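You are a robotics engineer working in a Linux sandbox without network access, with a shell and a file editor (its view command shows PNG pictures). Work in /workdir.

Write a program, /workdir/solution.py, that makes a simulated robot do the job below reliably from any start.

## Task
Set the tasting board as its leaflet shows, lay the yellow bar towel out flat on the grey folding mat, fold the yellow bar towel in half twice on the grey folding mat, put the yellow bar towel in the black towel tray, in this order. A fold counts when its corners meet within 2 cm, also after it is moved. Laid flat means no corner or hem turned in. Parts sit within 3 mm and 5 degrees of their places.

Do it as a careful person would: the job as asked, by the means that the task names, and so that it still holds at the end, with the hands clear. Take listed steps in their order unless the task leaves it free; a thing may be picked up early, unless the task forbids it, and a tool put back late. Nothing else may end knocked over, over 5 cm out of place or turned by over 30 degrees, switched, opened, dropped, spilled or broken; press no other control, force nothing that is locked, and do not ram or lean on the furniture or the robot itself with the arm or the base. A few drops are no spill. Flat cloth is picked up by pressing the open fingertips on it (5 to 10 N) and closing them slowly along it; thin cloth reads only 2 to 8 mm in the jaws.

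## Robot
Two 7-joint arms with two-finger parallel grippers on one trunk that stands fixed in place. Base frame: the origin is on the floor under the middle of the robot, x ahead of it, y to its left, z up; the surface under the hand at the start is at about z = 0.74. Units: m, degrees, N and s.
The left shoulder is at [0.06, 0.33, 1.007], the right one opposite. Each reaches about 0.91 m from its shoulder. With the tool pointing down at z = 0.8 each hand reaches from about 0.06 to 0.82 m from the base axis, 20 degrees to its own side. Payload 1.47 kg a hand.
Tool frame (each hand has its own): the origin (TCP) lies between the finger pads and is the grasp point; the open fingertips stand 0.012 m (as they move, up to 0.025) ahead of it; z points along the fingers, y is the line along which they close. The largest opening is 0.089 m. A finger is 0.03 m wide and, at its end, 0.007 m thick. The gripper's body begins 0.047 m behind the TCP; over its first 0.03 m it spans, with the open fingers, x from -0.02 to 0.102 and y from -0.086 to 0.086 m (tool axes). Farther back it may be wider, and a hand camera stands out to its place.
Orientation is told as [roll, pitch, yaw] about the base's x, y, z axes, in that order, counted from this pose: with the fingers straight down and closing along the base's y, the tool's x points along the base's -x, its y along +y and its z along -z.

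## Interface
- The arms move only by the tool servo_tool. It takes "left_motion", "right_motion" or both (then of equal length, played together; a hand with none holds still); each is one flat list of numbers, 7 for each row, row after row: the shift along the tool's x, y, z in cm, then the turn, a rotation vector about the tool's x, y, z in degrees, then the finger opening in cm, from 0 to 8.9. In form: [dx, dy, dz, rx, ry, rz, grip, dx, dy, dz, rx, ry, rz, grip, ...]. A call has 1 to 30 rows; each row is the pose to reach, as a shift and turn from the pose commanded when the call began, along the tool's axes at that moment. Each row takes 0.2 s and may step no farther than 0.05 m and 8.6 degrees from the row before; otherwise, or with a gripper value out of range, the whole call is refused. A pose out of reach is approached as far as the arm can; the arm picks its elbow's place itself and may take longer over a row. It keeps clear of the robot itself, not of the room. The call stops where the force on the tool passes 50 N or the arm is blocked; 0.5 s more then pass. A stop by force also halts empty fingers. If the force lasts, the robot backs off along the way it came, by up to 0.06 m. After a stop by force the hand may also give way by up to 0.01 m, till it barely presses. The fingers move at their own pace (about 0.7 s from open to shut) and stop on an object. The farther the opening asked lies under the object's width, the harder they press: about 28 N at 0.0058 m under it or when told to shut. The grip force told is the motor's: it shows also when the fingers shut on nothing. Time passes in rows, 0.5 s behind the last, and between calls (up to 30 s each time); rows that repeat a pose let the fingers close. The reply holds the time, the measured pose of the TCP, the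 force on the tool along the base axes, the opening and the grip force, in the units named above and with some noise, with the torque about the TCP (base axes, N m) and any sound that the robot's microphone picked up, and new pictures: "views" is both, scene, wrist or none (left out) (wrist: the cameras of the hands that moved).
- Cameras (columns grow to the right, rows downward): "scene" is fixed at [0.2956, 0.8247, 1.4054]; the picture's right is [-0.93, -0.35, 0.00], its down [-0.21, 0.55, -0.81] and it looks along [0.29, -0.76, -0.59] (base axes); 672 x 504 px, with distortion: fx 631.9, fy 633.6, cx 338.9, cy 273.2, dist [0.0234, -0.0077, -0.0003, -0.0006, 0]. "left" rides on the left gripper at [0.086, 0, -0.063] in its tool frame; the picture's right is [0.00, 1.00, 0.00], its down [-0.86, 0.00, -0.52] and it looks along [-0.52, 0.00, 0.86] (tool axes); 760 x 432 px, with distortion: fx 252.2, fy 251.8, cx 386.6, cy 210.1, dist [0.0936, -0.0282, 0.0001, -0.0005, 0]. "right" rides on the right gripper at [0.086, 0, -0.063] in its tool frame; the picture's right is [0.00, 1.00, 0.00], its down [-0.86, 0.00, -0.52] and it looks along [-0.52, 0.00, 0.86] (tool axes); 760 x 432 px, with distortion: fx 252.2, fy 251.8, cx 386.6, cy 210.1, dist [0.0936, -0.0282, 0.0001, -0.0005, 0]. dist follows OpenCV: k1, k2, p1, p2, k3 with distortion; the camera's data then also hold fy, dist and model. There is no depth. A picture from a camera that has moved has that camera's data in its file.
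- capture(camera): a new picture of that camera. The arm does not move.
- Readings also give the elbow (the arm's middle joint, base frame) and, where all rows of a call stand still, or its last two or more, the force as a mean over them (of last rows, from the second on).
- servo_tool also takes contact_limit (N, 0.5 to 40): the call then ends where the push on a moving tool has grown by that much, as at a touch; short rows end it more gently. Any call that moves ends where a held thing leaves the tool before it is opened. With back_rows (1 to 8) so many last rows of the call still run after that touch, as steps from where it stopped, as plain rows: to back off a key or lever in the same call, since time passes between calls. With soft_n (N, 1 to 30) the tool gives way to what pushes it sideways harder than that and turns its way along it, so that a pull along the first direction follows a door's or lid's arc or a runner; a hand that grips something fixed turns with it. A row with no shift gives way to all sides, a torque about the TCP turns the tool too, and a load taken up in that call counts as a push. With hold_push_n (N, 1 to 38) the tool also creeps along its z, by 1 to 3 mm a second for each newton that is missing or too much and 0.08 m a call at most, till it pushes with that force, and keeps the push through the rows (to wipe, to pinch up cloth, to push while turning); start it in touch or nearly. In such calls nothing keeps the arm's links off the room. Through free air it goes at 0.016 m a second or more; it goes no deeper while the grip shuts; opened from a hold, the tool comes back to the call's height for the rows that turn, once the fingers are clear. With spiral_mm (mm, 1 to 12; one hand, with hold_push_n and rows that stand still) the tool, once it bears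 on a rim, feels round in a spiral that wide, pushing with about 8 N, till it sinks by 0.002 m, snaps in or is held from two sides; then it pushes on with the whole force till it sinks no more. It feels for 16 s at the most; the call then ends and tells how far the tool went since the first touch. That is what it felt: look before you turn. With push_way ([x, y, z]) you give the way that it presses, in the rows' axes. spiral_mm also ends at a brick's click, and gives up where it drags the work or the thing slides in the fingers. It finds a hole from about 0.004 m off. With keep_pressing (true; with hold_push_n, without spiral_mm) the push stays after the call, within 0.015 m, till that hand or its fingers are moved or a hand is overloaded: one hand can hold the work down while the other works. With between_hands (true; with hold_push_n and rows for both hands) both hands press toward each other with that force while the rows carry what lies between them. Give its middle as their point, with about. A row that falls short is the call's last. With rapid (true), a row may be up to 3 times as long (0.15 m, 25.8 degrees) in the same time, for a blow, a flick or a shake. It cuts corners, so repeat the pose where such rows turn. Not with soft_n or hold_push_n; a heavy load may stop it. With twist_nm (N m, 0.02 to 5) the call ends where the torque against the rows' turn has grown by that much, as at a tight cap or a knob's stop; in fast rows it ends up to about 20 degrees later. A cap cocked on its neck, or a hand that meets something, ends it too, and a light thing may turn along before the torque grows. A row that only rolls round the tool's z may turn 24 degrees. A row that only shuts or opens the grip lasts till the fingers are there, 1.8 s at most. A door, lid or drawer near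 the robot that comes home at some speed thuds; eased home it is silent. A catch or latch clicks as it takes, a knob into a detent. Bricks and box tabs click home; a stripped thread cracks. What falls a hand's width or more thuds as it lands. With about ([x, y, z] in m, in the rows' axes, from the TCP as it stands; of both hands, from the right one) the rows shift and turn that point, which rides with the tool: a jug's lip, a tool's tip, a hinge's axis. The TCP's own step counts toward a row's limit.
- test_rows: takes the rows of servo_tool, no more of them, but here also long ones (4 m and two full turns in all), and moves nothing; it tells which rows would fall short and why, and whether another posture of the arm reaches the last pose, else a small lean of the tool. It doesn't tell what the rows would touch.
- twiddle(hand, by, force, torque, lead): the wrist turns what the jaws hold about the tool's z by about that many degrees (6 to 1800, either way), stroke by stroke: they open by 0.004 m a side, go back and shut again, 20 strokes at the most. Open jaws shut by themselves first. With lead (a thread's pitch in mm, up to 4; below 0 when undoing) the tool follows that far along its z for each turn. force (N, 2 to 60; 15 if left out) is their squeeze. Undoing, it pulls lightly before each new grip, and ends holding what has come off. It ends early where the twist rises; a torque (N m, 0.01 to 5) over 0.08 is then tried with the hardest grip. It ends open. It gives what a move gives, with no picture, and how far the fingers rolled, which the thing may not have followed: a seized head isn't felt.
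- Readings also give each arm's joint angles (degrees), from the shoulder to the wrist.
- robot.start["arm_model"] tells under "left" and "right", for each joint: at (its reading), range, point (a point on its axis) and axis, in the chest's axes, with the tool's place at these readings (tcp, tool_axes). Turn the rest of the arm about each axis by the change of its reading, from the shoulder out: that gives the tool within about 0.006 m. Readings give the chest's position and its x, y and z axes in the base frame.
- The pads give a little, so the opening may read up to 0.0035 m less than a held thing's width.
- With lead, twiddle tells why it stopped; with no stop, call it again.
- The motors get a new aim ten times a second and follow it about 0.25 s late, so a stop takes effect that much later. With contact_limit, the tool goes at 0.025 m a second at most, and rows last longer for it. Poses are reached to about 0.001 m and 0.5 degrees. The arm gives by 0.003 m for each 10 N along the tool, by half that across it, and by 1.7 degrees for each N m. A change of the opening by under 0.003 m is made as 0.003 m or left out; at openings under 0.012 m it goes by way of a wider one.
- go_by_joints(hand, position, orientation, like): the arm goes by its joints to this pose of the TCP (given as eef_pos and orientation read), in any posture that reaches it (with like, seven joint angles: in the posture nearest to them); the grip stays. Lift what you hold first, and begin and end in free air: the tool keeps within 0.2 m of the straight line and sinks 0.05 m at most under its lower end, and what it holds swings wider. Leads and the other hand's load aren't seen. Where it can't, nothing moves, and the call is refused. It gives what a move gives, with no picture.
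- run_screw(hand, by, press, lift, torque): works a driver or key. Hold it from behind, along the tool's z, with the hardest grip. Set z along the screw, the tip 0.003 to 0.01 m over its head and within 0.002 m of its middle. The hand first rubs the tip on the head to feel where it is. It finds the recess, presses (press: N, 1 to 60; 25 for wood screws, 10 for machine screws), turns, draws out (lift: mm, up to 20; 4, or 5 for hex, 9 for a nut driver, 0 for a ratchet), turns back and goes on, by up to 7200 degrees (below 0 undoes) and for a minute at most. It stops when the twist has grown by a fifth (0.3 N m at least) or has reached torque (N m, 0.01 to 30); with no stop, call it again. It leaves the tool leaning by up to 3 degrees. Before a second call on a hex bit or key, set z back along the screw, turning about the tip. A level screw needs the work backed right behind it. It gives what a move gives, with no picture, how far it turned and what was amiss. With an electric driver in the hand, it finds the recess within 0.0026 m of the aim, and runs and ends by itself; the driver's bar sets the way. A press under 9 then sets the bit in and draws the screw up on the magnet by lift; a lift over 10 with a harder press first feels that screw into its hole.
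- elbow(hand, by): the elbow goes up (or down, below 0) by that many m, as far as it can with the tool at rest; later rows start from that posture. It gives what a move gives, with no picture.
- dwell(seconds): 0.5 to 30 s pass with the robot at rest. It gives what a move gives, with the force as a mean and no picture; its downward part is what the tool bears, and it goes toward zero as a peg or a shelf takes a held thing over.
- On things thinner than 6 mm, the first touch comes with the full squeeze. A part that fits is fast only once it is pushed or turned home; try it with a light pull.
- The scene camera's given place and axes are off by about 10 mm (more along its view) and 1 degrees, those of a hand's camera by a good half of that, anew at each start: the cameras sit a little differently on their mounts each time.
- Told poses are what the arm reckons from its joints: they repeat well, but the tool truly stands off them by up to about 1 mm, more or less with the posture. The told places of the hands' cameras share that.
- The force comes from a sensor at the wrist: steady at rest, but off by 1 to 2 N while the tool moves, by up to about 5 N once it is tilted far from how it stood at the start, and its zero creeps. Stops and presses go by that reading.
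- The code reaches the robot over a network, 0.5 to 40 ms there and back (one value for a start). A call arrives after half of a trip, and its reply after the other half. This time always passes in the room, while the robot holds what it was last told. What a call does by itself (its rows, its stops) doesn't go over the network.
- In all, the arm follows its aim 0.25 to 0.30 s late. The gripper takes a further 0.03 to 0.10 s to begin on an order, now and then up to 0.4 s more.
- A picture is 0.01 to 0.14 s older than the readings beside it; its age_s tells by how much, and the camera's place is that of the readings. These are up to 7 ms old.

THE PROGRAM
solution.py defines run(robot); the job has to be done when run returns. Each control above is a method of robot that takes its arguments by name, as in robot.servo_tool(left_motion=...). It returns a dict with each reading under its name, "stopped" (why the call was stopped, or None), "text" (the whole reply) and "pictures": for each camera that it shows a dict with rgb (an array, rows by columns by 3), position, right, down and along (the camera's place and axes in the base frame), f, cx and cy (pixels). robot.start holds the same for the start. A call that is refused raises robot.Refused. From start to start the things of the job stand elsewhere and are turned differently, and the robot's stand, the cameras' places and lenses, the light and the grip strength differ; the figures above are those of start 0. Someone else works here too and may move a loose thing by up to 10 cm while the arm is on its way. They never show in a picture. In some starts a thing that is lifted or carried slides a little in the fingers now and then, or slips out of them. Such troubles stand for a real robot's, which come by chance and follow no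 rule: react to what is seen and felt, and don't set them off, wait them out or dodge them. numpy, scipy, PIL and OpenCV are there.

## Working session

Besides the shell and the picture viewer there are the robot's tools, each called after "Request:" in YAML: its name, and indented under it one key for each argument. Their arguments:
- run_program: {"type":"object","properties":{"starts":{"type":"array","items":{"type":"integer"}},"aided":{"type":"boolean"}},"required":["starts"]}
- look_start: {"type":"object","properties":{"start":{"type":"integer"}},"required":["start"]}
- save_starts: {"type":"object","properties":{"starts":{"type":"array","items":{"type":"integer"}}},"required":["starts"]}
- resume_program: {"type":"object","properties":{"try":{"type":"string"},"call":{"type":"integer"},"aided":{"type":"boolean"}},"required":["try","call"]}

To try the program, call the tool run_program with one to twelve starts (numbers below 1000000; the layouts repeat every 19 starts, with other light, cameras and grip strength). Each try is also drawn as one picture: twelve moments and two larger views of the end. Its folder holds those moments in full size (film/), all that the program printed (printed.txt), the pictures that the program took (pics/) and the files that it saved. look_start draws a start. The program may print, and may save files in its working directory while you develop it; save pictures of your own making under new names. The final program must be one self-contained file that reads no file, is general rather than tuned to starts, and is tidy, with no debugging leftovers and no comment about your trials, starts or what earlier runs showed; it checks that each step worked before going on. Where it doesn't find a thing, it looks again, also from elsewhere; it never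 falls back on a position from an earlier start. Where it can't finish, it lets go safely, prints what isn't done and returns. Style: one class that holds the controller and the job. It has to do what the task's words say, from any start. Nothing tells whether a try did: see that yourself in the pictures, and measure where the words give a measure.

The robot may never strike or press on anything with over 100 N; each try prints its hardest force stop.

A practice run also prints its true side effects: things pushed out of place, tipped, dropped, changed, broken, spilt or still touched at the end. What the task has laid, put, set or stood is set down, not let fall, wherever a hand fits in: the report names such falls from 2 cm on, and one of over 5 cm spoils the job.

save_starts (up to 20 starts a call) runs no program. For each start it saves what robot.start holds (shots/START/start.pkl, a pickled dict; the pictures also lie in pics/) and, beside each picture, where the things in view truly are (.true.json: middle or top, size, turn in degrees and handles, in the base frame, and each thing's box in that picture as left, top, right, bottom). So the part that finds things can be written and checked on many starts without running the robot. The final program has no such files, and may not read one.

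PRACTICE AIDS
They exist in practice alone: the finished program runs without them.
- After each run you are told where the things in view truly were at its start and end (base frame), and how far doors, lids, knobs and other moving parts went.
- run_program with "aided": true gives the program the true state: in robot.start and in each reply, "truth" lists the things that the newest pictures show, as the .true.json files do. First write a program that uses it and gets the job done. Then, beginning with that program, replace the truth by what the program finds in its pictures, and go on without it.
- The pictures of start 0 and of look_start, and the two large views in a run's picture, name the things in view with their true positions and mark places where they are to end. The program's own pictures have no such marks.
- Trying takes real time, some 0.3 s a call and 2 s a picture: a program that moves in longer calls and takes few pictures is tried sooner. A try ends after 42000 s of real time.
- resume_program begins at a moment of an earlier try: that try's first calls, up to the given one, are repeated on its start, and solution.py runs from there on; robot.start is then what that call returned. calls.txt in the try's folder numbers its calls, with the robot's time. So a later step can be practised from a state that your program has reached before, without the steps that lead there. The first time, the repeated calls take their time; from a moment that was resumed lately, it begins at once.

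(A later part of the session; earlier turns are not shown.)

```bash
cd /workdir && cat src/70_fold.py
```

```text
    # ------------------------------------------------------------------ folding and stowing

    def fold_lengthwise(self, chart):
        """Lift the towel's long middle line at both ends, and draw the hanging halves down together."""
        def station(hand, back, up):
            xy = FOLD_X + 0.01 + back, self.towel_place()[1] + SIDE[hand] * gap / 2
            return aim(xy, 0.766 + up, 90 * SIDE[hand])

        def holds():
            return {hand: (middles[hand] - 0.022 * side * unit(way), way - 90 + 90 * side)
                    for hand, side in SIDE.items()}

        corners = self.quad(chart)
        ends = {LEFT: corners[:2], RIGHT: corners[2:]}
        middles = {hand: (one['tip'] + other['tip']) / 2 for hand, (one, other) in ends.items()}
        way = heading(middles[LEFT] - middles[RIGHT])
        self.hover(holds(), OPEN)
        for hand in HANDS:
            close = self.see_close(hand)
            middles[hand] = np.mean([self.end(close, corner, BREADTH / 2) for corner in ends[hand]], 0)
        self.note('middles', middles)
        if self.gather(holds(), 0.05, 6) < 0.0016:
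            self.release(dict.fromkeys(HANDS))
            raise RuntimeError('the middle of the towel is missed')
        gap = norm(self.told[LEFT][:2] - self.told[RIGHT][:2])
        lifts = {hand: [self.shifted(hand, up=0.12), station(hand, 0.22, 0.146)] for hand in HANDS}
        self.sweep(lifts, pace=0.02, rest=3)
        slope = (0.21, 0.136), (0.11, 0.09), (0.025, 0.03), (0, 0.005)
        self.sweep({hand: [station(hand, *knot) for knot in slope] for hand in HANDS}, pace=0.02, rest=1)
        self.release(dict.fromkeys(HANDS), 0.03)

    def squared(self, chart, corner, reach=None):
        """A corner of the folded towel, made exact from its edges; reach is how much fold gives its heading."""
        fold = self.edge(chart, beside(corner, 0.05, 0, 0)[:2], corner['short'])
        turn = 0
        if reach:
            farther = self.edge(chart, beside(corner, reach, 0, 0)[:2], corner['short'])
            turn = wrap(heading(farther - fold) - corner['long'])
        long = corner['long'] + turn
        short = long + 90 * np.sign(wrap(corner['short'] - corner['long']))
        hem = self.edge(chart, beside(corner, 0, 0.06, 0)[:2], long)
        return {'tip': fold + (hem - fold) @ unit(long) * unit(long), 'long': long, 'short': short}

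    def pinch_fold(self, corner):
        """Pinch the fold near a corner with the left hand. Returns the corner as it was found.

        One fingertip pins the cloth, and the other sweeps the fold up to it.
        """
        def fingers(width, up):
            return tipped(beside(corner, 0.017, 0.022 - width / 2, 0.0075 + up), yaw, -30 * unit(corner['long']), width)

        span = 0.034
        easy = easy_yaw(LEFT, corner['tip'])
        yaw = easy + wrap(corner['long'] + 180 - easy)
        for _ in range(3):
            if not self.travel({**REST, LEFT: fingers(span, 0.08)}, grip=span):
                raise RuntimeError('a hand does not reach the towel')
            corner = self.squared(self.see_close(LEFT, 0.004), corner)
            self.go(LEFT, fingers(span, 0.025))
            self.feel(LEFT, fingers(span, -0.02), 2)
            up = self.told[LEFT][2] - fingers(span, 0)[2]
            widths = span, span, *np.linspace(span, 0.013, 5), 0, 0, 0
            self.play({LEFT: [(fingers(width, up), width) for width in widths]}, hold_push_n=6)
            self.go(LEFT, self.shifted(LEFT, up=0.008), rest=1)
            self.note('lifter', up * 1000, self.width(LEFT) * 1000)
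            if self.width(LEFT) > 0.0013:
                return corner
            self.play({LEFT: [(fingers(width, up), width) for width in widths[:1:-1]]})
            self.go(LEFT, self.shifted(LEFT, up=0.06), pace=0.02)
        raise RuntimeError('the fold of the towel is missed')

    def clasp(self, corner):
        """Comb the hems that hang beside the left hand together, and take them with the right one, if it can."""
        def fingers(depth, up):
            return clasping(beside(corner, 0.025, 0.06, up) + depth * inward, inward, vec(0, 0, 1), 35)

        inward = vec(*unit(corner['long'] + wrap(corner['short'] - corner['long']) / 3), 0)
        self.travel({RIGHT: fingers(-0.04, 0.165)}, grip=0.06)
        self.reading = self.robot.elbow(hand=RIGHT, by=0.3)
        for _ in range(2):
            self.go(RIGHT, fingers(-0.04, 0.125), rest=2)
            self.go(RIGHT, fingers(0.018, 0.125), pace=0.012, rest=2)
            widths = 0.05, 0.04, 0.035, 0.03, 0.026, 0.023, 0.02, 0.02
            comb = np.linspace((0.018, 0.125), (0.015, 0.095), len(widths))
            self.play({RIGHT: [(fingers(*point), width) for point, width in zip(comb, widths)]})
            self.work_fingers({RIGHT: None}, (0.02, 0.013, 0, 0, 0))
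            self.note('clasp', self.width(RIGHT) * 1000)
            if self.width(RIGHT) > 0.002:
                return True
            self.go(RIGHT, grip=0.06, rest=3)
        self.travel({RIGHT: fingers(-0.06, 0.165)}, clear=0)
        return False

    def take_end(self, corner):
        """Raise an end of the halved towel by its fold, and pass it to the right hand. Returns its open corner."""
        corner = self.pinch_fold(corner)
        back, pinched = unit(corner['long']), self.shifted(LEFT)
        way = [tipped(beside(corner, *point), pinched[3], -lean * back)
               for *point, lean in ((0.04, 0.045, 0.06, 30), (0.055, 0.06, 0.155, 40))]
        if not self.sweep({LEFT: way}, pace=0.012, rest=2):
            raise RuntimeError('the towel has slipped out')
        if not self.clasp(corner):
            self.go(LEFT, way[0], pinched, pace=0.012)
            self.release({LEFT: corner['short'] + 180}, 0.034)
            raise RuntimeError('the hems of the towel are missed')
        self.work_fingers({LEFT: None}, (0, 0.013, 0.025, 0.03))
        self.go(LEFT, self.shifted(LEFT, 0.02 * back, 0.025), self.shifted(LEFT, 0.09 * back, 0.1), pace=0.02)
        self.travel({LEFT: REST[LEFT]})
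        return opposite(corner)

    def lay_end(self, corner):
        """Draw the hanging hems down till their open corner lies on the given one, and stroke them over flat.

        The hand is twisted, since the stiff folded edge takes up more cloth in the bend. It passes on the
        open side, so that a curled corner unrolls as it meets the lower half.
        """
        slope = ((0.19, 0.065, 0.18, -15, 22), (0.13, 0.065, 0.13, -15, 22),
                 (0.086, 0.058, 0.08, 7.5, 17), (0.041, 0.046, 0.048, 25, 10))
        self.sweep({RIGHT: [hanging(corner, *knot) for knot in slope]}, pace=0.015, rest=2)
        down = hanging(corner, 0.035, 0.057, 0.02, 30, 7)
        if not self.sweep({RIGHT: [down]}, pace=0.008, rest=2):
            raise RuntimeError('the towel has slipped out')
        out, way = vec(*-unit(corner['long']), 0), matrix(down)[:3, 1]
        way *= np.sign(way @ out)
        stroke = (0, 0), (0.013, 0.01), (0.02, 0.02), (0.02, 0.03), (0.02, 0.04), (0.02, 0.05)
        self.play({RIGHT: [(down + (*out * shift - way * width / 2, 0, 0, 0), width) for width, shift in stroke]})
        self.go(RIGHT, self.shifted(RIGHT, 0.02 * out[:2], 0.08), pace=0.015)
        self.go(RIGHT, self.shifted(RIGHT, up=0.1))
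        self.untangle(RIGHT, -180)

    def fold_across(self, chart):
        """Take the right end of the halved towel, draw the left one clear of the board, and lay them together."""
        _, goal, _, corner = self.quad(chart)
        corner = self.take_end(self.squared(chart, corner, 0.3))
        draw = max(goal['tip'][1] - min(self.board_end() - 0.14, self.mat[1, 3] + 0.08), 0.03)
        way = [hanging(corner, along, BREADTH / 4, up, swing)
               for along, up, swing in ((0.05, 0.12, 30), (0.02, 0.16, 15), (0.155 - draw, 0.19, 15))]
        if not self.sweep({RIGHT: way}, pace=0.015, rest=2):
            raise RuntimeError('the towel has slipped out')
        near = goal['tip'] - draw * unit(corner['long'])
        self.travel({LEFT: aim(near + (-0.1, 0), 0.93, 180, (25, 0))}, grip=OPEN)
        close = self.see_close(LEFT, 0.008)
        goal = {**goal, 'tip': self.tip(close, near, diagonal(goal), 0.07)}
        hem = [self.edge(close, beside(goal, 0, across, 0)[:2], goal['long']) for across in (0.02, 0.11)]
        short = heading(hem[1] - hem[0])
        self.note('goal', goal['tip'] * 1000, short)
        goal = {'tip': beside(goal, 0.002, 0.002, 0)[:2], 'long': corner['long'] + 180, 'short': short}
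        self.travel({LEFT: REST[LEFT]})
        self.lay_end(goal)

    def take_hems(self, hem, way):
        """Pin the folded towel with one left fingertip, and sweep its four hems up to it with the other.

        The hand is rolled so that the sweeping fingertip stays on the table while the other presses on the cloth.
        It rises a little before it shuts, since the pinned cloth would wedge the fingers apart.
        """
        def fingers(width, up):
            width = max(width, 0.005)
            thick = np.interp(width, (0.005, 0.013, 0.03), (0.004, 0.0045, 0.0038))
            roll = np.degrees(np.arcsin(thick / (width + 0.007)))
            ahead, down = width / 2 * unit(roll)
            point = vec(*hem + (ahead - NIP) * unit(way), TABLE + thick + up - down)
            return tipped(point, way + 90, stretching(LEFT, hem) - roll * unit(way), width)

        span = NIP + 0.01
        if not self.travel({**REST, LEFT: fingers(span, 0.08)}, grip=span):
            raise RuntimeError('a hand does not reach the towel')
        hem = self.edge(self.see_close(LEFT, 0.008), hem, way + 180)
        self.go(LEFT, fingers(span, 0.025))
        self.feel(LEFT, fingers(span, -0.02), 2)
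        up = self.told[LEFT][2] - fingers(span, 0)[2]
        widths = span, span, *np.linspace(span, 0.013, 10), 0.013
        self.play({LEFT: [(fingers(width, up), width) for width in widths]}, hold_push_n=10)
        for up in (0.007, 0.011, 0.015):
            self.play({LEFT: [(fingers(width, up), width) for width in (0.013, 0.013, 0.013, 0, 0, 0)]})
            self.note('nip', self.width(LEFT) * 1000)
            if self.width(LEFT) < 0.0078:
                break
        self.go(LEFT, self.shifted(LEFT, 0.01 * unit(way), 0.03 - up), pace=0.006, rest=1)
        self.note('hems', hem * 1000, way, up * 1000, self.width(LEFT) * 1000)
        if self.width(LEFT) < 0.003:
            self.set_hems(way)
            raise RuntimeError('not all layers of the towel are caught')

    def set_hems(self, way):
        """Let the held hems sink forward, and draw the towel back with the rear fingertip, so that they unroll."""
        def fingers(width, up, back=0):
            lean = np.interp(width, (0.013, 0.05), (-5, 20))
            point = vec(*rear + (width / 2 - back) * unit(way), TABLE + up + width / 2 * unit(lean)[1])
            return tipped(point, self.told[LEFT][3], stretching(LEFT, rear) + lean * unit(way), width)

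        tool = matrix(self.told[LEFT])
        rear = (tool[:3, 3] + tool[:3, 2] * tip_length(0))[:2]
        self.go(LEFT, fingers(0, 0.02), pace=0.01)
        self.play({LEFT: [(fingers(width, 0.02), width) for width in (0, *np.linspace(0.013, 0.05, 5), 0.05)]})
        self.feel(LEFT, fingers(0.05, 0), 2)
        up = self.told[LEFT][2] - fingers(0.05, 0)[2]
        self.note('set', up * 1000)
        self.play(self.steps({LEFT: [fingers(0.05, up, 0.015)]}, pace=0.004), hold_push_n=3)
        self.go(LEFT, self.shifted(LEFT, up=0.08), pace=0.02)

    def tow(self, way, knots):
        """Draw the folded towel by its hems through (x, y, height) knots. Returns its heading then.

        It stays flat, since its halves would slide apart if they hung. The hand turns as the towel trails it,
        and leans so that the hems do not flop back.
        """
        tool = matrix(self.told[LEFT])
        knots = np.array([tool[:3, 3] + tool[:3, 2] * tip_length(0) - (0, 0, TABLE), *knots])
        marks = np.r_[0, np.cumsum(norm(np.diff(knots, axis=0), axis=1))]
        tail, poses = knots[0, :2] - TRAIL * unit(way), []
        for mark in np.linspace(0, marks[-1], int(marks[-1] / 0.005) + 2)[1:]:
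            *xy, up = (np.interp(mark, marks, values) for values in knots.T)
            way += wrap(heading(xy - tail) - way)
            tail = xy - TRAIL * unit(way)
            lean = stretching(LEFT, xy + 0.06 * unit(way)) - 16 * unit(way)
            poses.append(tipped(vec(*xy, TABLE + up), way + 90, lean))
        self.sweep({LEFT: poses}, pace=0.012, rest=2)
        self.note('towed', way, self.width(LEFT) * 1000)
        return way

    def stow(self, chart):
        """Draw the folded towel round behind the board and over the rim into the tray. False if it comes undone."""
        way = 90
        for tries in itertools.count():
            middle, size, turn = cv2.minAreaRect(chart['rim'].astype(np.float32))
            self.note('in tray', 'size', np.sort(size) * 1000, chart['area'] * 1e4)
            if min(size) > BREADTH / 2 + 0.033 or not -0.017 < max(size) - LENGTH / 2 < 0.027:
                return False
            self.find_tray()
            if max(clearance(self.tray, TRAY_HALF, place) for place in chart['rim']) < 0:
                return True
            if tries == 5:
                raise RuntimeError('the towel is not in the tray')
            way += wrap(turn + 90 * (size[1] > size[0]) - way, 180)
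            hem = middle + max(size) / 2 * unit(way)
            try:
                if self.tray[1, 3] - middle[1] < 0.04:
                    self.slide(LEFT, vec(*middle), self.tray[:2, 3] - middle, 4)
                else:
                    self.take_hems(hem, way)
                    way = self.tow(way, self.course(hem - NIP * unit(way)))
                    self.set_hems(way)
                    middle = self.told[LEFT][:2] - 0.06 * unit(way)
            except RuntimeError as error:
                self.note('mishap', error)
                self.let_go()
            chart = self.see_towel(vec(*middle), 0.012)

    def course(self, start):
        """The (x, y, height) knots that lead the hand from a place round the board's end and along the tray."""
        along = unit(90 + wrap(heading(self.tray[:2, 1]) - 90, 180))
        lane = [(*self.tray[:2, 3] + (0.005, 0) + mark * along, up) for mark, up in (
            (-0.25, 0.03), (-0.19, 0.06), (-0.1, 0.06), (-0.02, 0.035), (0.118 - NIP, 0.02))]
        ahead = [knot for knot in lane[:-1] if knot[1] > start[1] + 0.03] + lane[-1:]
        if start[0] < lane[0][0] - 0.08:
            ahead.insert(0, (lane[0][0] - 0.07, min(start[1] + 0.03, self.board_end() - 0.12), 0.02))
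        return ahead

    # ------------------------------------------------------------------ the job

    def fold(self, step, chart, before, after):
        """Fold the towel from one size to another. Returns its chart then, or None if it has to be laid out anew.

        Halves that do not meet make the outline wider by half as much.
        """
        for _ in range(3):
            try:
                step(chart)
            except RuntimeError as error:
                self.note('mishap', error)
                self.let_go()
            chart = self.see_towel(vec(FOLD_X + 0.07, self.towel_place()[1]), 0.01 if after[1] < LENGTH else 0.006)
            misfit = self.misfit(chart, *after)
            self.note('FOLD', misfit * 1000)
            halved = np.r_[np.tile(np.less(after, before), 2), True]
            if misfit.min() > -0.013 and (misfit < np.where(halved, 0.012, 0.021)).all():
                return chart
            if abs(self.misfit(chart, *before)).max() > 0.03:
                break
        return None

    def put_towel_away(self):
        """Lay the towel out, fold it twice and stow it; from the beginning again if a fold does not hold."""
        sizes = (BREADTH, LENGTH), (BREADTH / 2, LENGTH), (BREADTH / 2, LENGTH / 2)
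        for _ in range(3):
            self.undone = STEPS[1:]
            chart = self.lay_out()
            self.undone = STEPS[2:]
            chart = self.fold(self.fold_lengthwise, chart, *sizes[:2])
            chart = chart and self.fold(self.fold_across, chart, *sizes[1:])
            if chart:
                self.undone = STEPS[3:]
                if self.stow(chart):
                    return
        self.undone = STEPS[2:]
        raise RuntimeError('the corners of the towel do not meet')

    def run(self):
        try:
            self.travel({RIGHT: REST[RIGHT]})
            self.set_board()
            self.undone = STEPS[1:]
            self.make_room()
            self.find_tray()
            self.calibrate_right()
            self.put_towel_away()
            self.undone = STEPS[:1]
            self.set_board()    # Checks the board again, and puts back what has left its place.
            self.travel(REST)
        except (RuntimeError, self.robot.Refused) as error:
            print(f'Not done: {", ".join(self.undone)} ({error}).')
            with contextlib.suppress(RuntimeError, self.robot.Refused):
                self.let_go()
```

```bash
cd /workdir && cat src/60_towel.py
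```

```text
    # ------------------------------------------------------------------ handling cloth

    def holds(self, hand):
        return self.grip[hand] == 0 and self.width(hand) > 0.0008

    def clear_way(self, hand):
        self.travel({other: REST[other] for other in HANDS if other != hand})

    def hover(self, spots, width, clear=0.93):
        """Bring hands over their (place, yaw), at a height for a close look."""
        if not self.travel({hand: aim(xy, 0.86, yaw) for hand, (xy, yaw) in spots.items()}, clear, width):
            raise RuntimeError('a hand does not reach the towel')

    def touch_down(self, spots, width):
        """Set the fingertips of each hand on the cloth at its (place, yaw)."""
        def fingers(hand, up):
            return aim(spots[hand][0], TABLE + tip_length(width) + up, spots[hand][1])

        self.move({hand: [fingers(hand, 0.06), fingers(hand, 0.025)] for hand in spots}, grip=width)
        for hand in spots:
            if norm(self.pose(hand)[:2] - spots[hand][0]) > 0.005 or not self.feel(hand, fingers(hand, -0.01), 2):
                raise RuntimeError('a hand does not reach the towel')

    def work_fingers(self, outward, widths, **options):
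        """Take the fingers through some openings. Toward a hand's heading, only the finger on that side moves."""
        self.play({hand: [(self.shifted(hand, (0, 0) if way is None else (width - widths[0]) / 2 * unit(way)), width)
                          for width in widths] for hand, way in outward.items()}, **options)

    def gather(self, spots, span, force, outward=None):
        """Press the open fingertips on the cloth and close them slowly along it."""
        self.touch_down(spots, span)
        self.work_fingers(dict.fromkeys(spots, outward), (span, *np.linspace(span, 0.013, int(span / 0.007)), 0, 0, 0),
                          hold_push_n=force)
        self.move({hand: [self.shifted(hand, up=0.008)] for hand in spots}, rest=1)
        self.note('gather', [round(self.width(hand) * 1000, 1) for hand in spots])
        return min(map(self.width, spots))

    def pinch(self, hand, edge, inward, yaw, depth, force):
        """Pin the cloth with one fingertip, that deep inside an edge, and sweep the edge up to it with the other."""
        span = depth + 0.01
        return self.gather({hand: (edge + (depth - span / 2) * unit(inward), yaw)}, span, force, inward + 180)

    def release(self, outward, span=0.05):
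        """Open toward each hand's heading, so that the pinched cloth springs flat, and rise."""
        self.work_fingers(outward, (0, *np.linspace(0.013, span, 4), span, span))
        self.move({hand: [self.shifted(hand, up=0.08)] for hand in outward}, pace=0.02)

    def slide(self, hand, xy, shift, force):
        """Press the open fingertips on the towel at a place, and shift it as it lies."""
        spot = {hand: (xy, easy_yaw(hand, xy) + wrap(heading(shift) - easy_yaw(hand, xy), 180))}
        self.clear_way(hand)
        self.hover(spot, 0.06)
        self.touch_down(spot, 0.06)
        self.play(self.steps({hand: [self.told[hand], self.shifted(hand, shift)]}, pace=0.008), hold_push_n=force)
        self.go(hand, self.shifted(hand, up=0.08), pace=0.02)

    def sweep(self, ways, **options):
        """Move hands that hold the towel. If one loses it they go on; False once neither has it."""
        for _ in range(3):
            if self.move(ways, **options) or not any(map(self.holds, ways)):
                break
            lead = next(iter(ways))
            last = np.argmin([norm(pose[:3] - self.told[lead][:3]) for pose in ways[lead]])
            ways = {hand: way[min(last + 1, len(way) - 1):] for hand, way in ways.items()}
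        return any(map(self.holds, ways))

    def let_go(self):
        """Set down whatever the hands hold, and draw them back."""
        for hand in HANDS:
            if self.holds(hand) or (self.held and hand == LEFT):
                low = np.clip(self.told[hand][2], 0.78, 0.87)
                self.go(hand, aim(self.told[hand], low, self.told[hand][3]), pace=0.02)
                self.feel(hand, aim(self.told[hand], 0.76, self.told[hand][3]), 2)
                self.go(hand, grip=0.06, rest=4)
        self.held = None
        self.travel(REST)

    # ------------------------------------------------------------------ laying the towel out

    def board_end(self):
        """How far to the right the board reaches."""
        return carry(self.board, rectangle(0.1275, 0.0525, 0))[:, 1].min()

    def towel_place(self):
        """The middle of the open towel's place on the mat, clear of the board."""
        x, y = self.mat[:2, 3]
        return vec(x, np.clip(self.board_end() - 0.235, y - 0.038, y))

    def make_room(self):
        """Nudge the board to the left if it covers the towel's place on the mat: by under 5 cm, where that will do."""
        def fingers(past, z):
            end = self.board[:2, 3] - 0.1275 * unit(way)
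            return aim(end + (past - 0.02) * unit(way), z, way, 20 * unit(way))

        for _ in range(3):
            lack = self.mat[1, 3] + 0.225 - self.board_end()
            if lack < 0.03:
                return
            way = 90 + wrap(heading(self.board[:2, 0]) - 90, 180)
            self.travel({**REST, LEFT: fingers(-0.03, 0.88)}, grip=0.06)
            there = self.fit_board([self.look(LEFT)], slide=4)
            if there:
                self.go(LEFT, fingers(-0.015, TABLE + 0.0285), pace=0.02)
                self.feel(LEFT, fingers(max(min(lack, 0.044), lack - 0.046), TABLE + 0.0285), 15)
                self.go(LEFT, fingers(-0.015, 0.79), fingers(-0.015, 0.9))
            self.set_board()
            if there and self.board_end() > self.mat[1, 3] + 0.17:
                return
        raise RuntimeError('the board covers the mat')

    def has_room(self, hand, xy, spare=0.0):
        """Whether the hand can pinch at this place, or could once it is shifted by some spare distance."""
        return (0.17 < norm(xy - SHOULDER[hand]) < REACH + spare and xy[0] > self.mat[0, 3] - MAT_TO_EDGE
                and clearance(self.tray, TRAY_HALF, xy) > max(0.028 - spare, 0)
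                and clearance(self.board, (0.14, 0.08), xy) > 0)

    def pair_plan(self, pair):
        """How to lift the towel by two corners, and what that is worth.

        The plan names the hem between them, the hand that goes first, how far it draws the other corner
        into reach, the hand that still falls short if any, and each hand's first and last yaw.
        """
        line = pair[LEFT]['tip'] - pair[RIGHT]['tip']
        swing = wrap(90 - heading(line))
        arms = [np.linspace(SHOULDER[hand], pair[hand]['tip'], 20) for hand in HANDS]
        worth = pair[LEFT]['score'] * pair[RIGHT]['score'] * (1 - abs(swing) / 900) * (abs(swing) < 125)
        worth *= ramp(norm(arms[0][:, None] - arms[1], axis=2).min(), 0.08, 0.14)
        for hem, length, gain in (('long', LENGTH, 3), ('short', BREADTH, 1.2)):
            if all(corner['score'] > 0.4 and abs(wrap(corner[hem] - heading(-SIDE[hand] * line))) < 20
                   for hand, corner in pair.items()):
                worth *= gain if abs(norm(line) - length) < 0.06 else 0.5
        if norm(line) > LENGTH + 0.03 or all(self.was_laid(corner, 0.07) for corner in pair.values()):
            worth *= 0.5
        hem = 'long' if norm(line) > 0.3 else 'short'
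        first, second = sorted(HANDS, key=lambda hand: pair[hand]['tip'][0])
        draws = np.outer(np.arange(0, 0.09 if norm(line) > 0.25 else 0.01, 0.01), SIDE[first] * unit(heading(line)))
        far = norm(pair[second]['tip'] + draws - SHOULDER[second], axis=1)
        draw = draws[np.maximum(far, REACH - 0.004).argmin()]
        short = first if norm(pair[first]['tip'] - SHOULDER[first]) > REACH else second if far.min() > REACH else None
        yaws = {}
        for hand, corner in pair.items():
            easy = easy_yaw(hand, corner['tip'])
            bend = 90 * np.sign(wrap(corner[hem] - diagonal(corner)))
            turn = swing + wrap(-135 * SIDE[hand] - diagonal(corner) - bend - swing)
            last = min(vec(225, 45)[:1 + (hem == 'long')] * SIDE[hand], key=lambda last: abs(last - turn - easy))
            yaws[hand] = last - turn, last
            worth *= (abs(last - turn - easy) < 160) * (0.93 if bend * SIDE[hand] > 0 else 1)
        return {'worth': worth * (0.8 if short else 1), 'pair': pair, 'hem': hem, 'order': (first, second),
                'draw': draw, 'short': short, 'yaws': yaws}

    def take_corner(self, hand, corner, yaw, slack=0.03):
        """Pinch a corner, after a close look that finds it within some slack of its place."""
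        inward = diagonal(corner)
        for depth in (0.036, 0.042):
            self.hover({hand: (corner['tip'] + 0.012 * unit(inward), yaw)}, depth + 0.01, clear=0.93 * (depth < 0.04))
            chart = self.see_close(hand)
            tips = [self.tip(chart, corner['tip'], inward, slack + 0.02)]
            if corner['on top']:
                tips = [seen['tip'] for seen in self.corners(chart) if abs(wrap(seen['long'] - corner['long'])) < 30]
            tips = [tip for tip in tips if norm(tip - corner['tip']) < slack]
            self.note('corner', hand, corner['tip'], tips)
            if not tips:
                break
            if self.pinch(hand, tips[0], inward, yaw, depth, 5) > 0.0016:
                return
            self.release({hand: inward + 180})
        raise RuntimeError('a corner of the towel is missed')

    def take_pair(self, plan):
        """Pinch a corner with each hand. The first one makes way for the second, or draws it into reach."""
        pair, (first, second) = plan['pair'], plan['order']
        line = pair[first]['tip'] - pair[second]['tip']
        away = unit(heading(line))
        self.clear_way(first)
        self.take_corner(first, pair[first], plan['yaws'][first][0])
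        taken = self.shifted(first)
        if norm(line) < 0.25:
            self.go(first, aim(taken[:2] + 0.02 * away, 0.78, taken[3], -30 * away))
        else:
            self.go(first, self.shifted(first, plan['draw'], 0.015), pace=0.015)
        try:
            self.take_corner(second, {**pair[second], 'tip': pair[second]['tip'] + plan['draw']},
                             plan['yaws'][second][0], 0.03 + 0.7 * norm(plan['draw']))
        except RuntimeError:
            self.travel({second: REST[second]})
            self.go(first, taken, pace=0.015)
            self.release({first: diagonal(pair[first]) + 180})
            raise

    def tauten(self, hang, gap):
        """Draw the hands apart till the hem between them pulls. Returns the gap at which it is just slack."""
        def pull():
            return (self.reading['right_force'][1] - self.reading['left_force'][1]) / 2

        slack = pull()
        while gap < LENGTH + 0.03 and all(map(self.holds, HANDS)) and pull() - slack < 0.7:
            gap += 0.006
            self.move({hand: [hang(hand, gap)] for hand in HANDS}, rest=2)
        self.note('taut', gap, pull() - slack)
        return gap - 0.002 - 0.002 * np.clip(pull() - slack, 0, 4)

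    def spread(self, yaws, hem):
        """Lift the towel by what the hands hold till it hangs free, and draw it down flat toward the robot."""
        def station(hand, gap, share):
            """A hand's pose on the slope, from 1 at its top to 0 at its end."""
            x, y = self.towel_place()
            if hem == 'long':
                drop, lean, end = 0.255, 28, (x - 0.11, y)
            else:
                drop, lean, end = 0.38, 60, (max(0.28, x - 0.15), min(y + 0.05, -0.13))
            back, up, lean = (np.interp(share, (0, 0.1, 0.8, 0.95, 1), values) for values in (
                (0, 0.03, drop - 0.025, drop + 0.06, drop + 0.06),
                (0.008, 0.025, drop - 0.035, drop + 0.01, drop + 0.03),
                (0, 0, 0.9 * lean, lean, lean)))
            inward = 12 * (hem == 'short') * min(1, 5 * up)
            return aim(vec(*end) + (back, SIDE[hand] * gap / 2), 0.766 + up, yaws[hand], (lean, -SIDE[hand] * inward))

        def lift(hand, share, rise):
            start, end = self.told[hand], station(hand, gap, 1)
            pose = start + (end - start) * (share, share, rise, share, rise, share)
            if len(yaws) == 2:
                line = self.told[LEFT][:2] - self.told[RIGHT][:2]
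                way = heading(line) + share * wrap(90 - heading(line))
                turned = unit(way) * (norm(line) + share * (gap - norm(line)))
                pose[:2] += SIDE[hand] / 2 * (turned - (1 - share) * line - share * vec(0, gap))
            return pose

        gap = 0.2 if hem == 'short' else min(norm(self.told[LEFT][:2] - self.told[RIGHT][:2]), 0.35)
        course = (0, 0.2), (0.15, 0.65), (0.4, 0.85), (0.7, 0.95), (1, 1)
        if not self.sweep({hand: [lift(hand, *knot) for knot in course] for hand in yaws}, pace=0.03, rest=4):
            return
        if all(map(self.holds, HANDS)):
            gap = self.tauten(lambda hand, gap: station(hand, gap, 1), gap)
            hem = 'long' if gap > 0.32 else 'short'
        slopes = {hand: [station(hand, gap, share) for share in (1, 0.95, 0.8, 0.1, 0)] for hand in yaws}
        if self.sweep(slopes, pace=0.03):
            self.release({hand: 135 * SIDE[hand] for hand in yaws if self.holds(hand)})

    def inside(self, chart, hand):
        """The places well inside the outline that a hand can work at: those with room around them, if there are any."""
        depth = ndimage.distance_transform_edt(chart['cloth']) * CELL
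        places = [place for place in self.places(depth > min(0.035, 0.7 * depth.max()))[::10]
                  if norm(place - SHOULDER[hand]) < REACH and abs(clearance(self.tray, TRAY_HALF, place)) > 0.045]
        return [place for place in places if self.has_room(hand, place)] or places

    def shove(self, chart, hand, tip, way, distance):
        """Slide the towel as it lies along a heading, with the fingers just ahead of a corner."""
        shift = distance * unit(way)
        xy = min(self.inside(chart, hand), key=lambda place: norm(place - tip - 0.06 * unit(way)), default=None)
        if xy is None:
            return self.fetch(chart)
        self.slide(hand, xy, shift, 6)
        self.laid_corners = [corner + shift for corner in self.laid_corners]

    def fetch(self, chart):
        """Pick the towel up anywhere with one hand, and draw it out on the mat."""
        hand = LEFT if chart['middle'][1] > 0 else RIGHT
        places = self.inside(chart, hand)
        if not len(places):
            raise RuntimeError('the towel is out of reach')
        spot = {hand: (places[self.dice.integers(len(places))], 225 * SIDE[hand])}
        self.clear_way(hand)
        self.hover(spot, 0.05)
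        self.gather(spot, 0.05, 6)
        self.spread({hand: 225 * SIDE[hand]}, 'short')

    def stroke(self, corner, under):
        """Smooth a curled corner outward with shut fingers. One that curls under is first rolled inward."""
        def fingers(depth, up):
            return tipped(vec(*corner['tip'] + depth * unit(inward), TABLE + up), yaw, -lean * unit(inward))

        inward = diagonal(corner)
        hand = LEFT if corner['tip'][1] > self.mat[1, 3] else RIGHT
        lean = 15 * ramp(norm(corner['tip'] - SHOULDER[hand]), 0.24, 0.2)
        yaw = easy_yaw(hand, corner['tip']) + wrap(inward + 90 - easy_yaw(hand, corner['tip']), 180)
        self.travel({**REST, hand: fingers(0.004 if under else 0.045, 0.06)}, grip=0)
        if under:
            self.go(hand, fingers(0.004, 0.02), pace=0.02)
            self.feel(hand, fingers(0.025, -0.008), 2)
            up = self.told[hand][2] - fingers(0, 0)[2]
            way = [fingers(0.035, up), fingers(0.012 - corner['blunt'], up)]
            self.play(self.steps({hand: way}, pace=0.005), hold_push_n=3)
        else:
            self.go(hand, fingers(0.045, 0.006), pace=0.02)
            self.go(hand, fingers(0.002, 0.006), pace=0.006)
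            self.feel(hand, fingers(0.002, -0.01), 5)
        self.go(hand, self.shifted(hand, up=0.06), pace=0.02)

    def unfurl(self, chart, corner):
        """Slide the near hem over the table's edge and back, which opens a corner of it that is folded under."""
        xy = vec(corner['tip'][0] + 0.7 * corner['blunt'] + 0.07, chart['middle'][1])
        brink = vec(self.mat[0, 3] - MAT_TO_EDGE + 0.045, self.towel_place()[1])
        self.slide(RIGHT, xy, brink - xy, 4)
        self.slide(RIGHT, brink + (0.08, 0), vec(1.4 * corner['blunt'] + 0.08, 0), 4)

    def lies_open(self, chart, slack):
        """Whether the whole towel lies along the mat and on it."""
        beyond = max(clearance(self.mat, MAT_HALF, corner['tip']) for corner in self.quad(chart))
        return abs(self.misfit(chart, BREADTH, LENGTH)).max() < slack and beyond < 0.012

    def open_further(self, chart, chance):
        """Take one step toward the open towel; chance is how much the choice of corners is left to the dice."""
        corners = self.likely_corners(chart)
        self.note('corners', [(c['tip'], round(float(c['score']), 2)) for c in corners[:6]])
        pairs = [dict(zip(HANDS, two)) for two in itertools.permutations(corners, 2)]
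        plans = [self.pair_plan(pair) for pair in pairs
                 if all(self.has_room(hand, corner['tip'], 0.07) for hand, corner in pair.items())]
        plan = max(plans, key=lambda plan: plan['worth'] * (1 - chance * self.dice.random()), default={'worth': 0})
        if plan['worth'] < 0.05:
            self.note('fetch')
            return self.fetch(chart)
        self.note('pair', {k: v for k, v in plan.items() if k != 'pair'}, [c['tip'] for c in plan['pair'].values()])
        for hand, corner in plan['pair'].items():
            tip, back = corner['tip'], SHOULDER[hand] - corner['tip']
            if hand == plan['short']:
                return self.shove(chart, hand, tip, heading(back), norm(back) - REACH + 0.015)
            if clearance(self.tray, TRAY_HALF, tip) < 0.028:
                return self.shove(chart, hand, tip, heading(tip - self.tray[:2, 3]), 0.03)
        self.take_pair(plan)
        self.spread({hand: plan['yaws'][hand][1] for hand in HANDS}, plan['hem'])
        self.laid_corners = [self.told[hand][:2] for hand in HANDS if plan['pair'][hand]['score'] > 0.6]

    def lay_out(self):
        """Lay the towel out flat on the mat and return its chart.

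        A pinched corner stays curled, which hardly shows from above if it stands up,
        so those on the right are always stroked.
        """
        strokes, slid = 0, False
        for turn in itertools.count():
            chart = self.see_towel(self.towel_place() + (0.12, 0.03))
            if self.board_end() < self.mat[1, 3] + 0.17:
                self.make_room()
            corners = self.quad(chart)
            curled = {i: corner for i, corner in enumerate(corners)
                      if corner['blunt'] > (0.0035, 0.006, 0.012)[strokes] or i > 1 and not strokes}
            flap = max(corners[0], corners[3], key=lambda corner: corner['blunt'])
            stuck = not slid and flap['blunt'] > (np.inf, 0.014, 0.0065)[strokes]
            self.note('flat?', 'blunt', vec(*[c['blunt'] for c in self.quad(chart)]) * 1000, 'misfit', self.misfit(chart, BREADTH, LENGTH) * 1000)
            if self.lies_open(chart, 0.018) and not (curled or stuck):
                return chart
            if turn == 14:
                raise RuntimeError('the towel does not lie flat')
            try:
                if self.lies_open(chart, 0.045) and stuck:
                    slid = True
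                    self.unfurl(chart, flap)
                elif self.lies_open(chart, 0.045) and curled and strokes < 2:
                    strokes += 1
                    for i, corner in curled.items():
                        self.stroke(corner, (i == 0) == (strokes == 1))
                else:
                    strokes, slid = 0, False
                    self.open_further(chart, 0.8 * ramp(turn, 3, 8))
            except RuntimeError as error:
                self.note('mishap', error)
                self.let_go()
```

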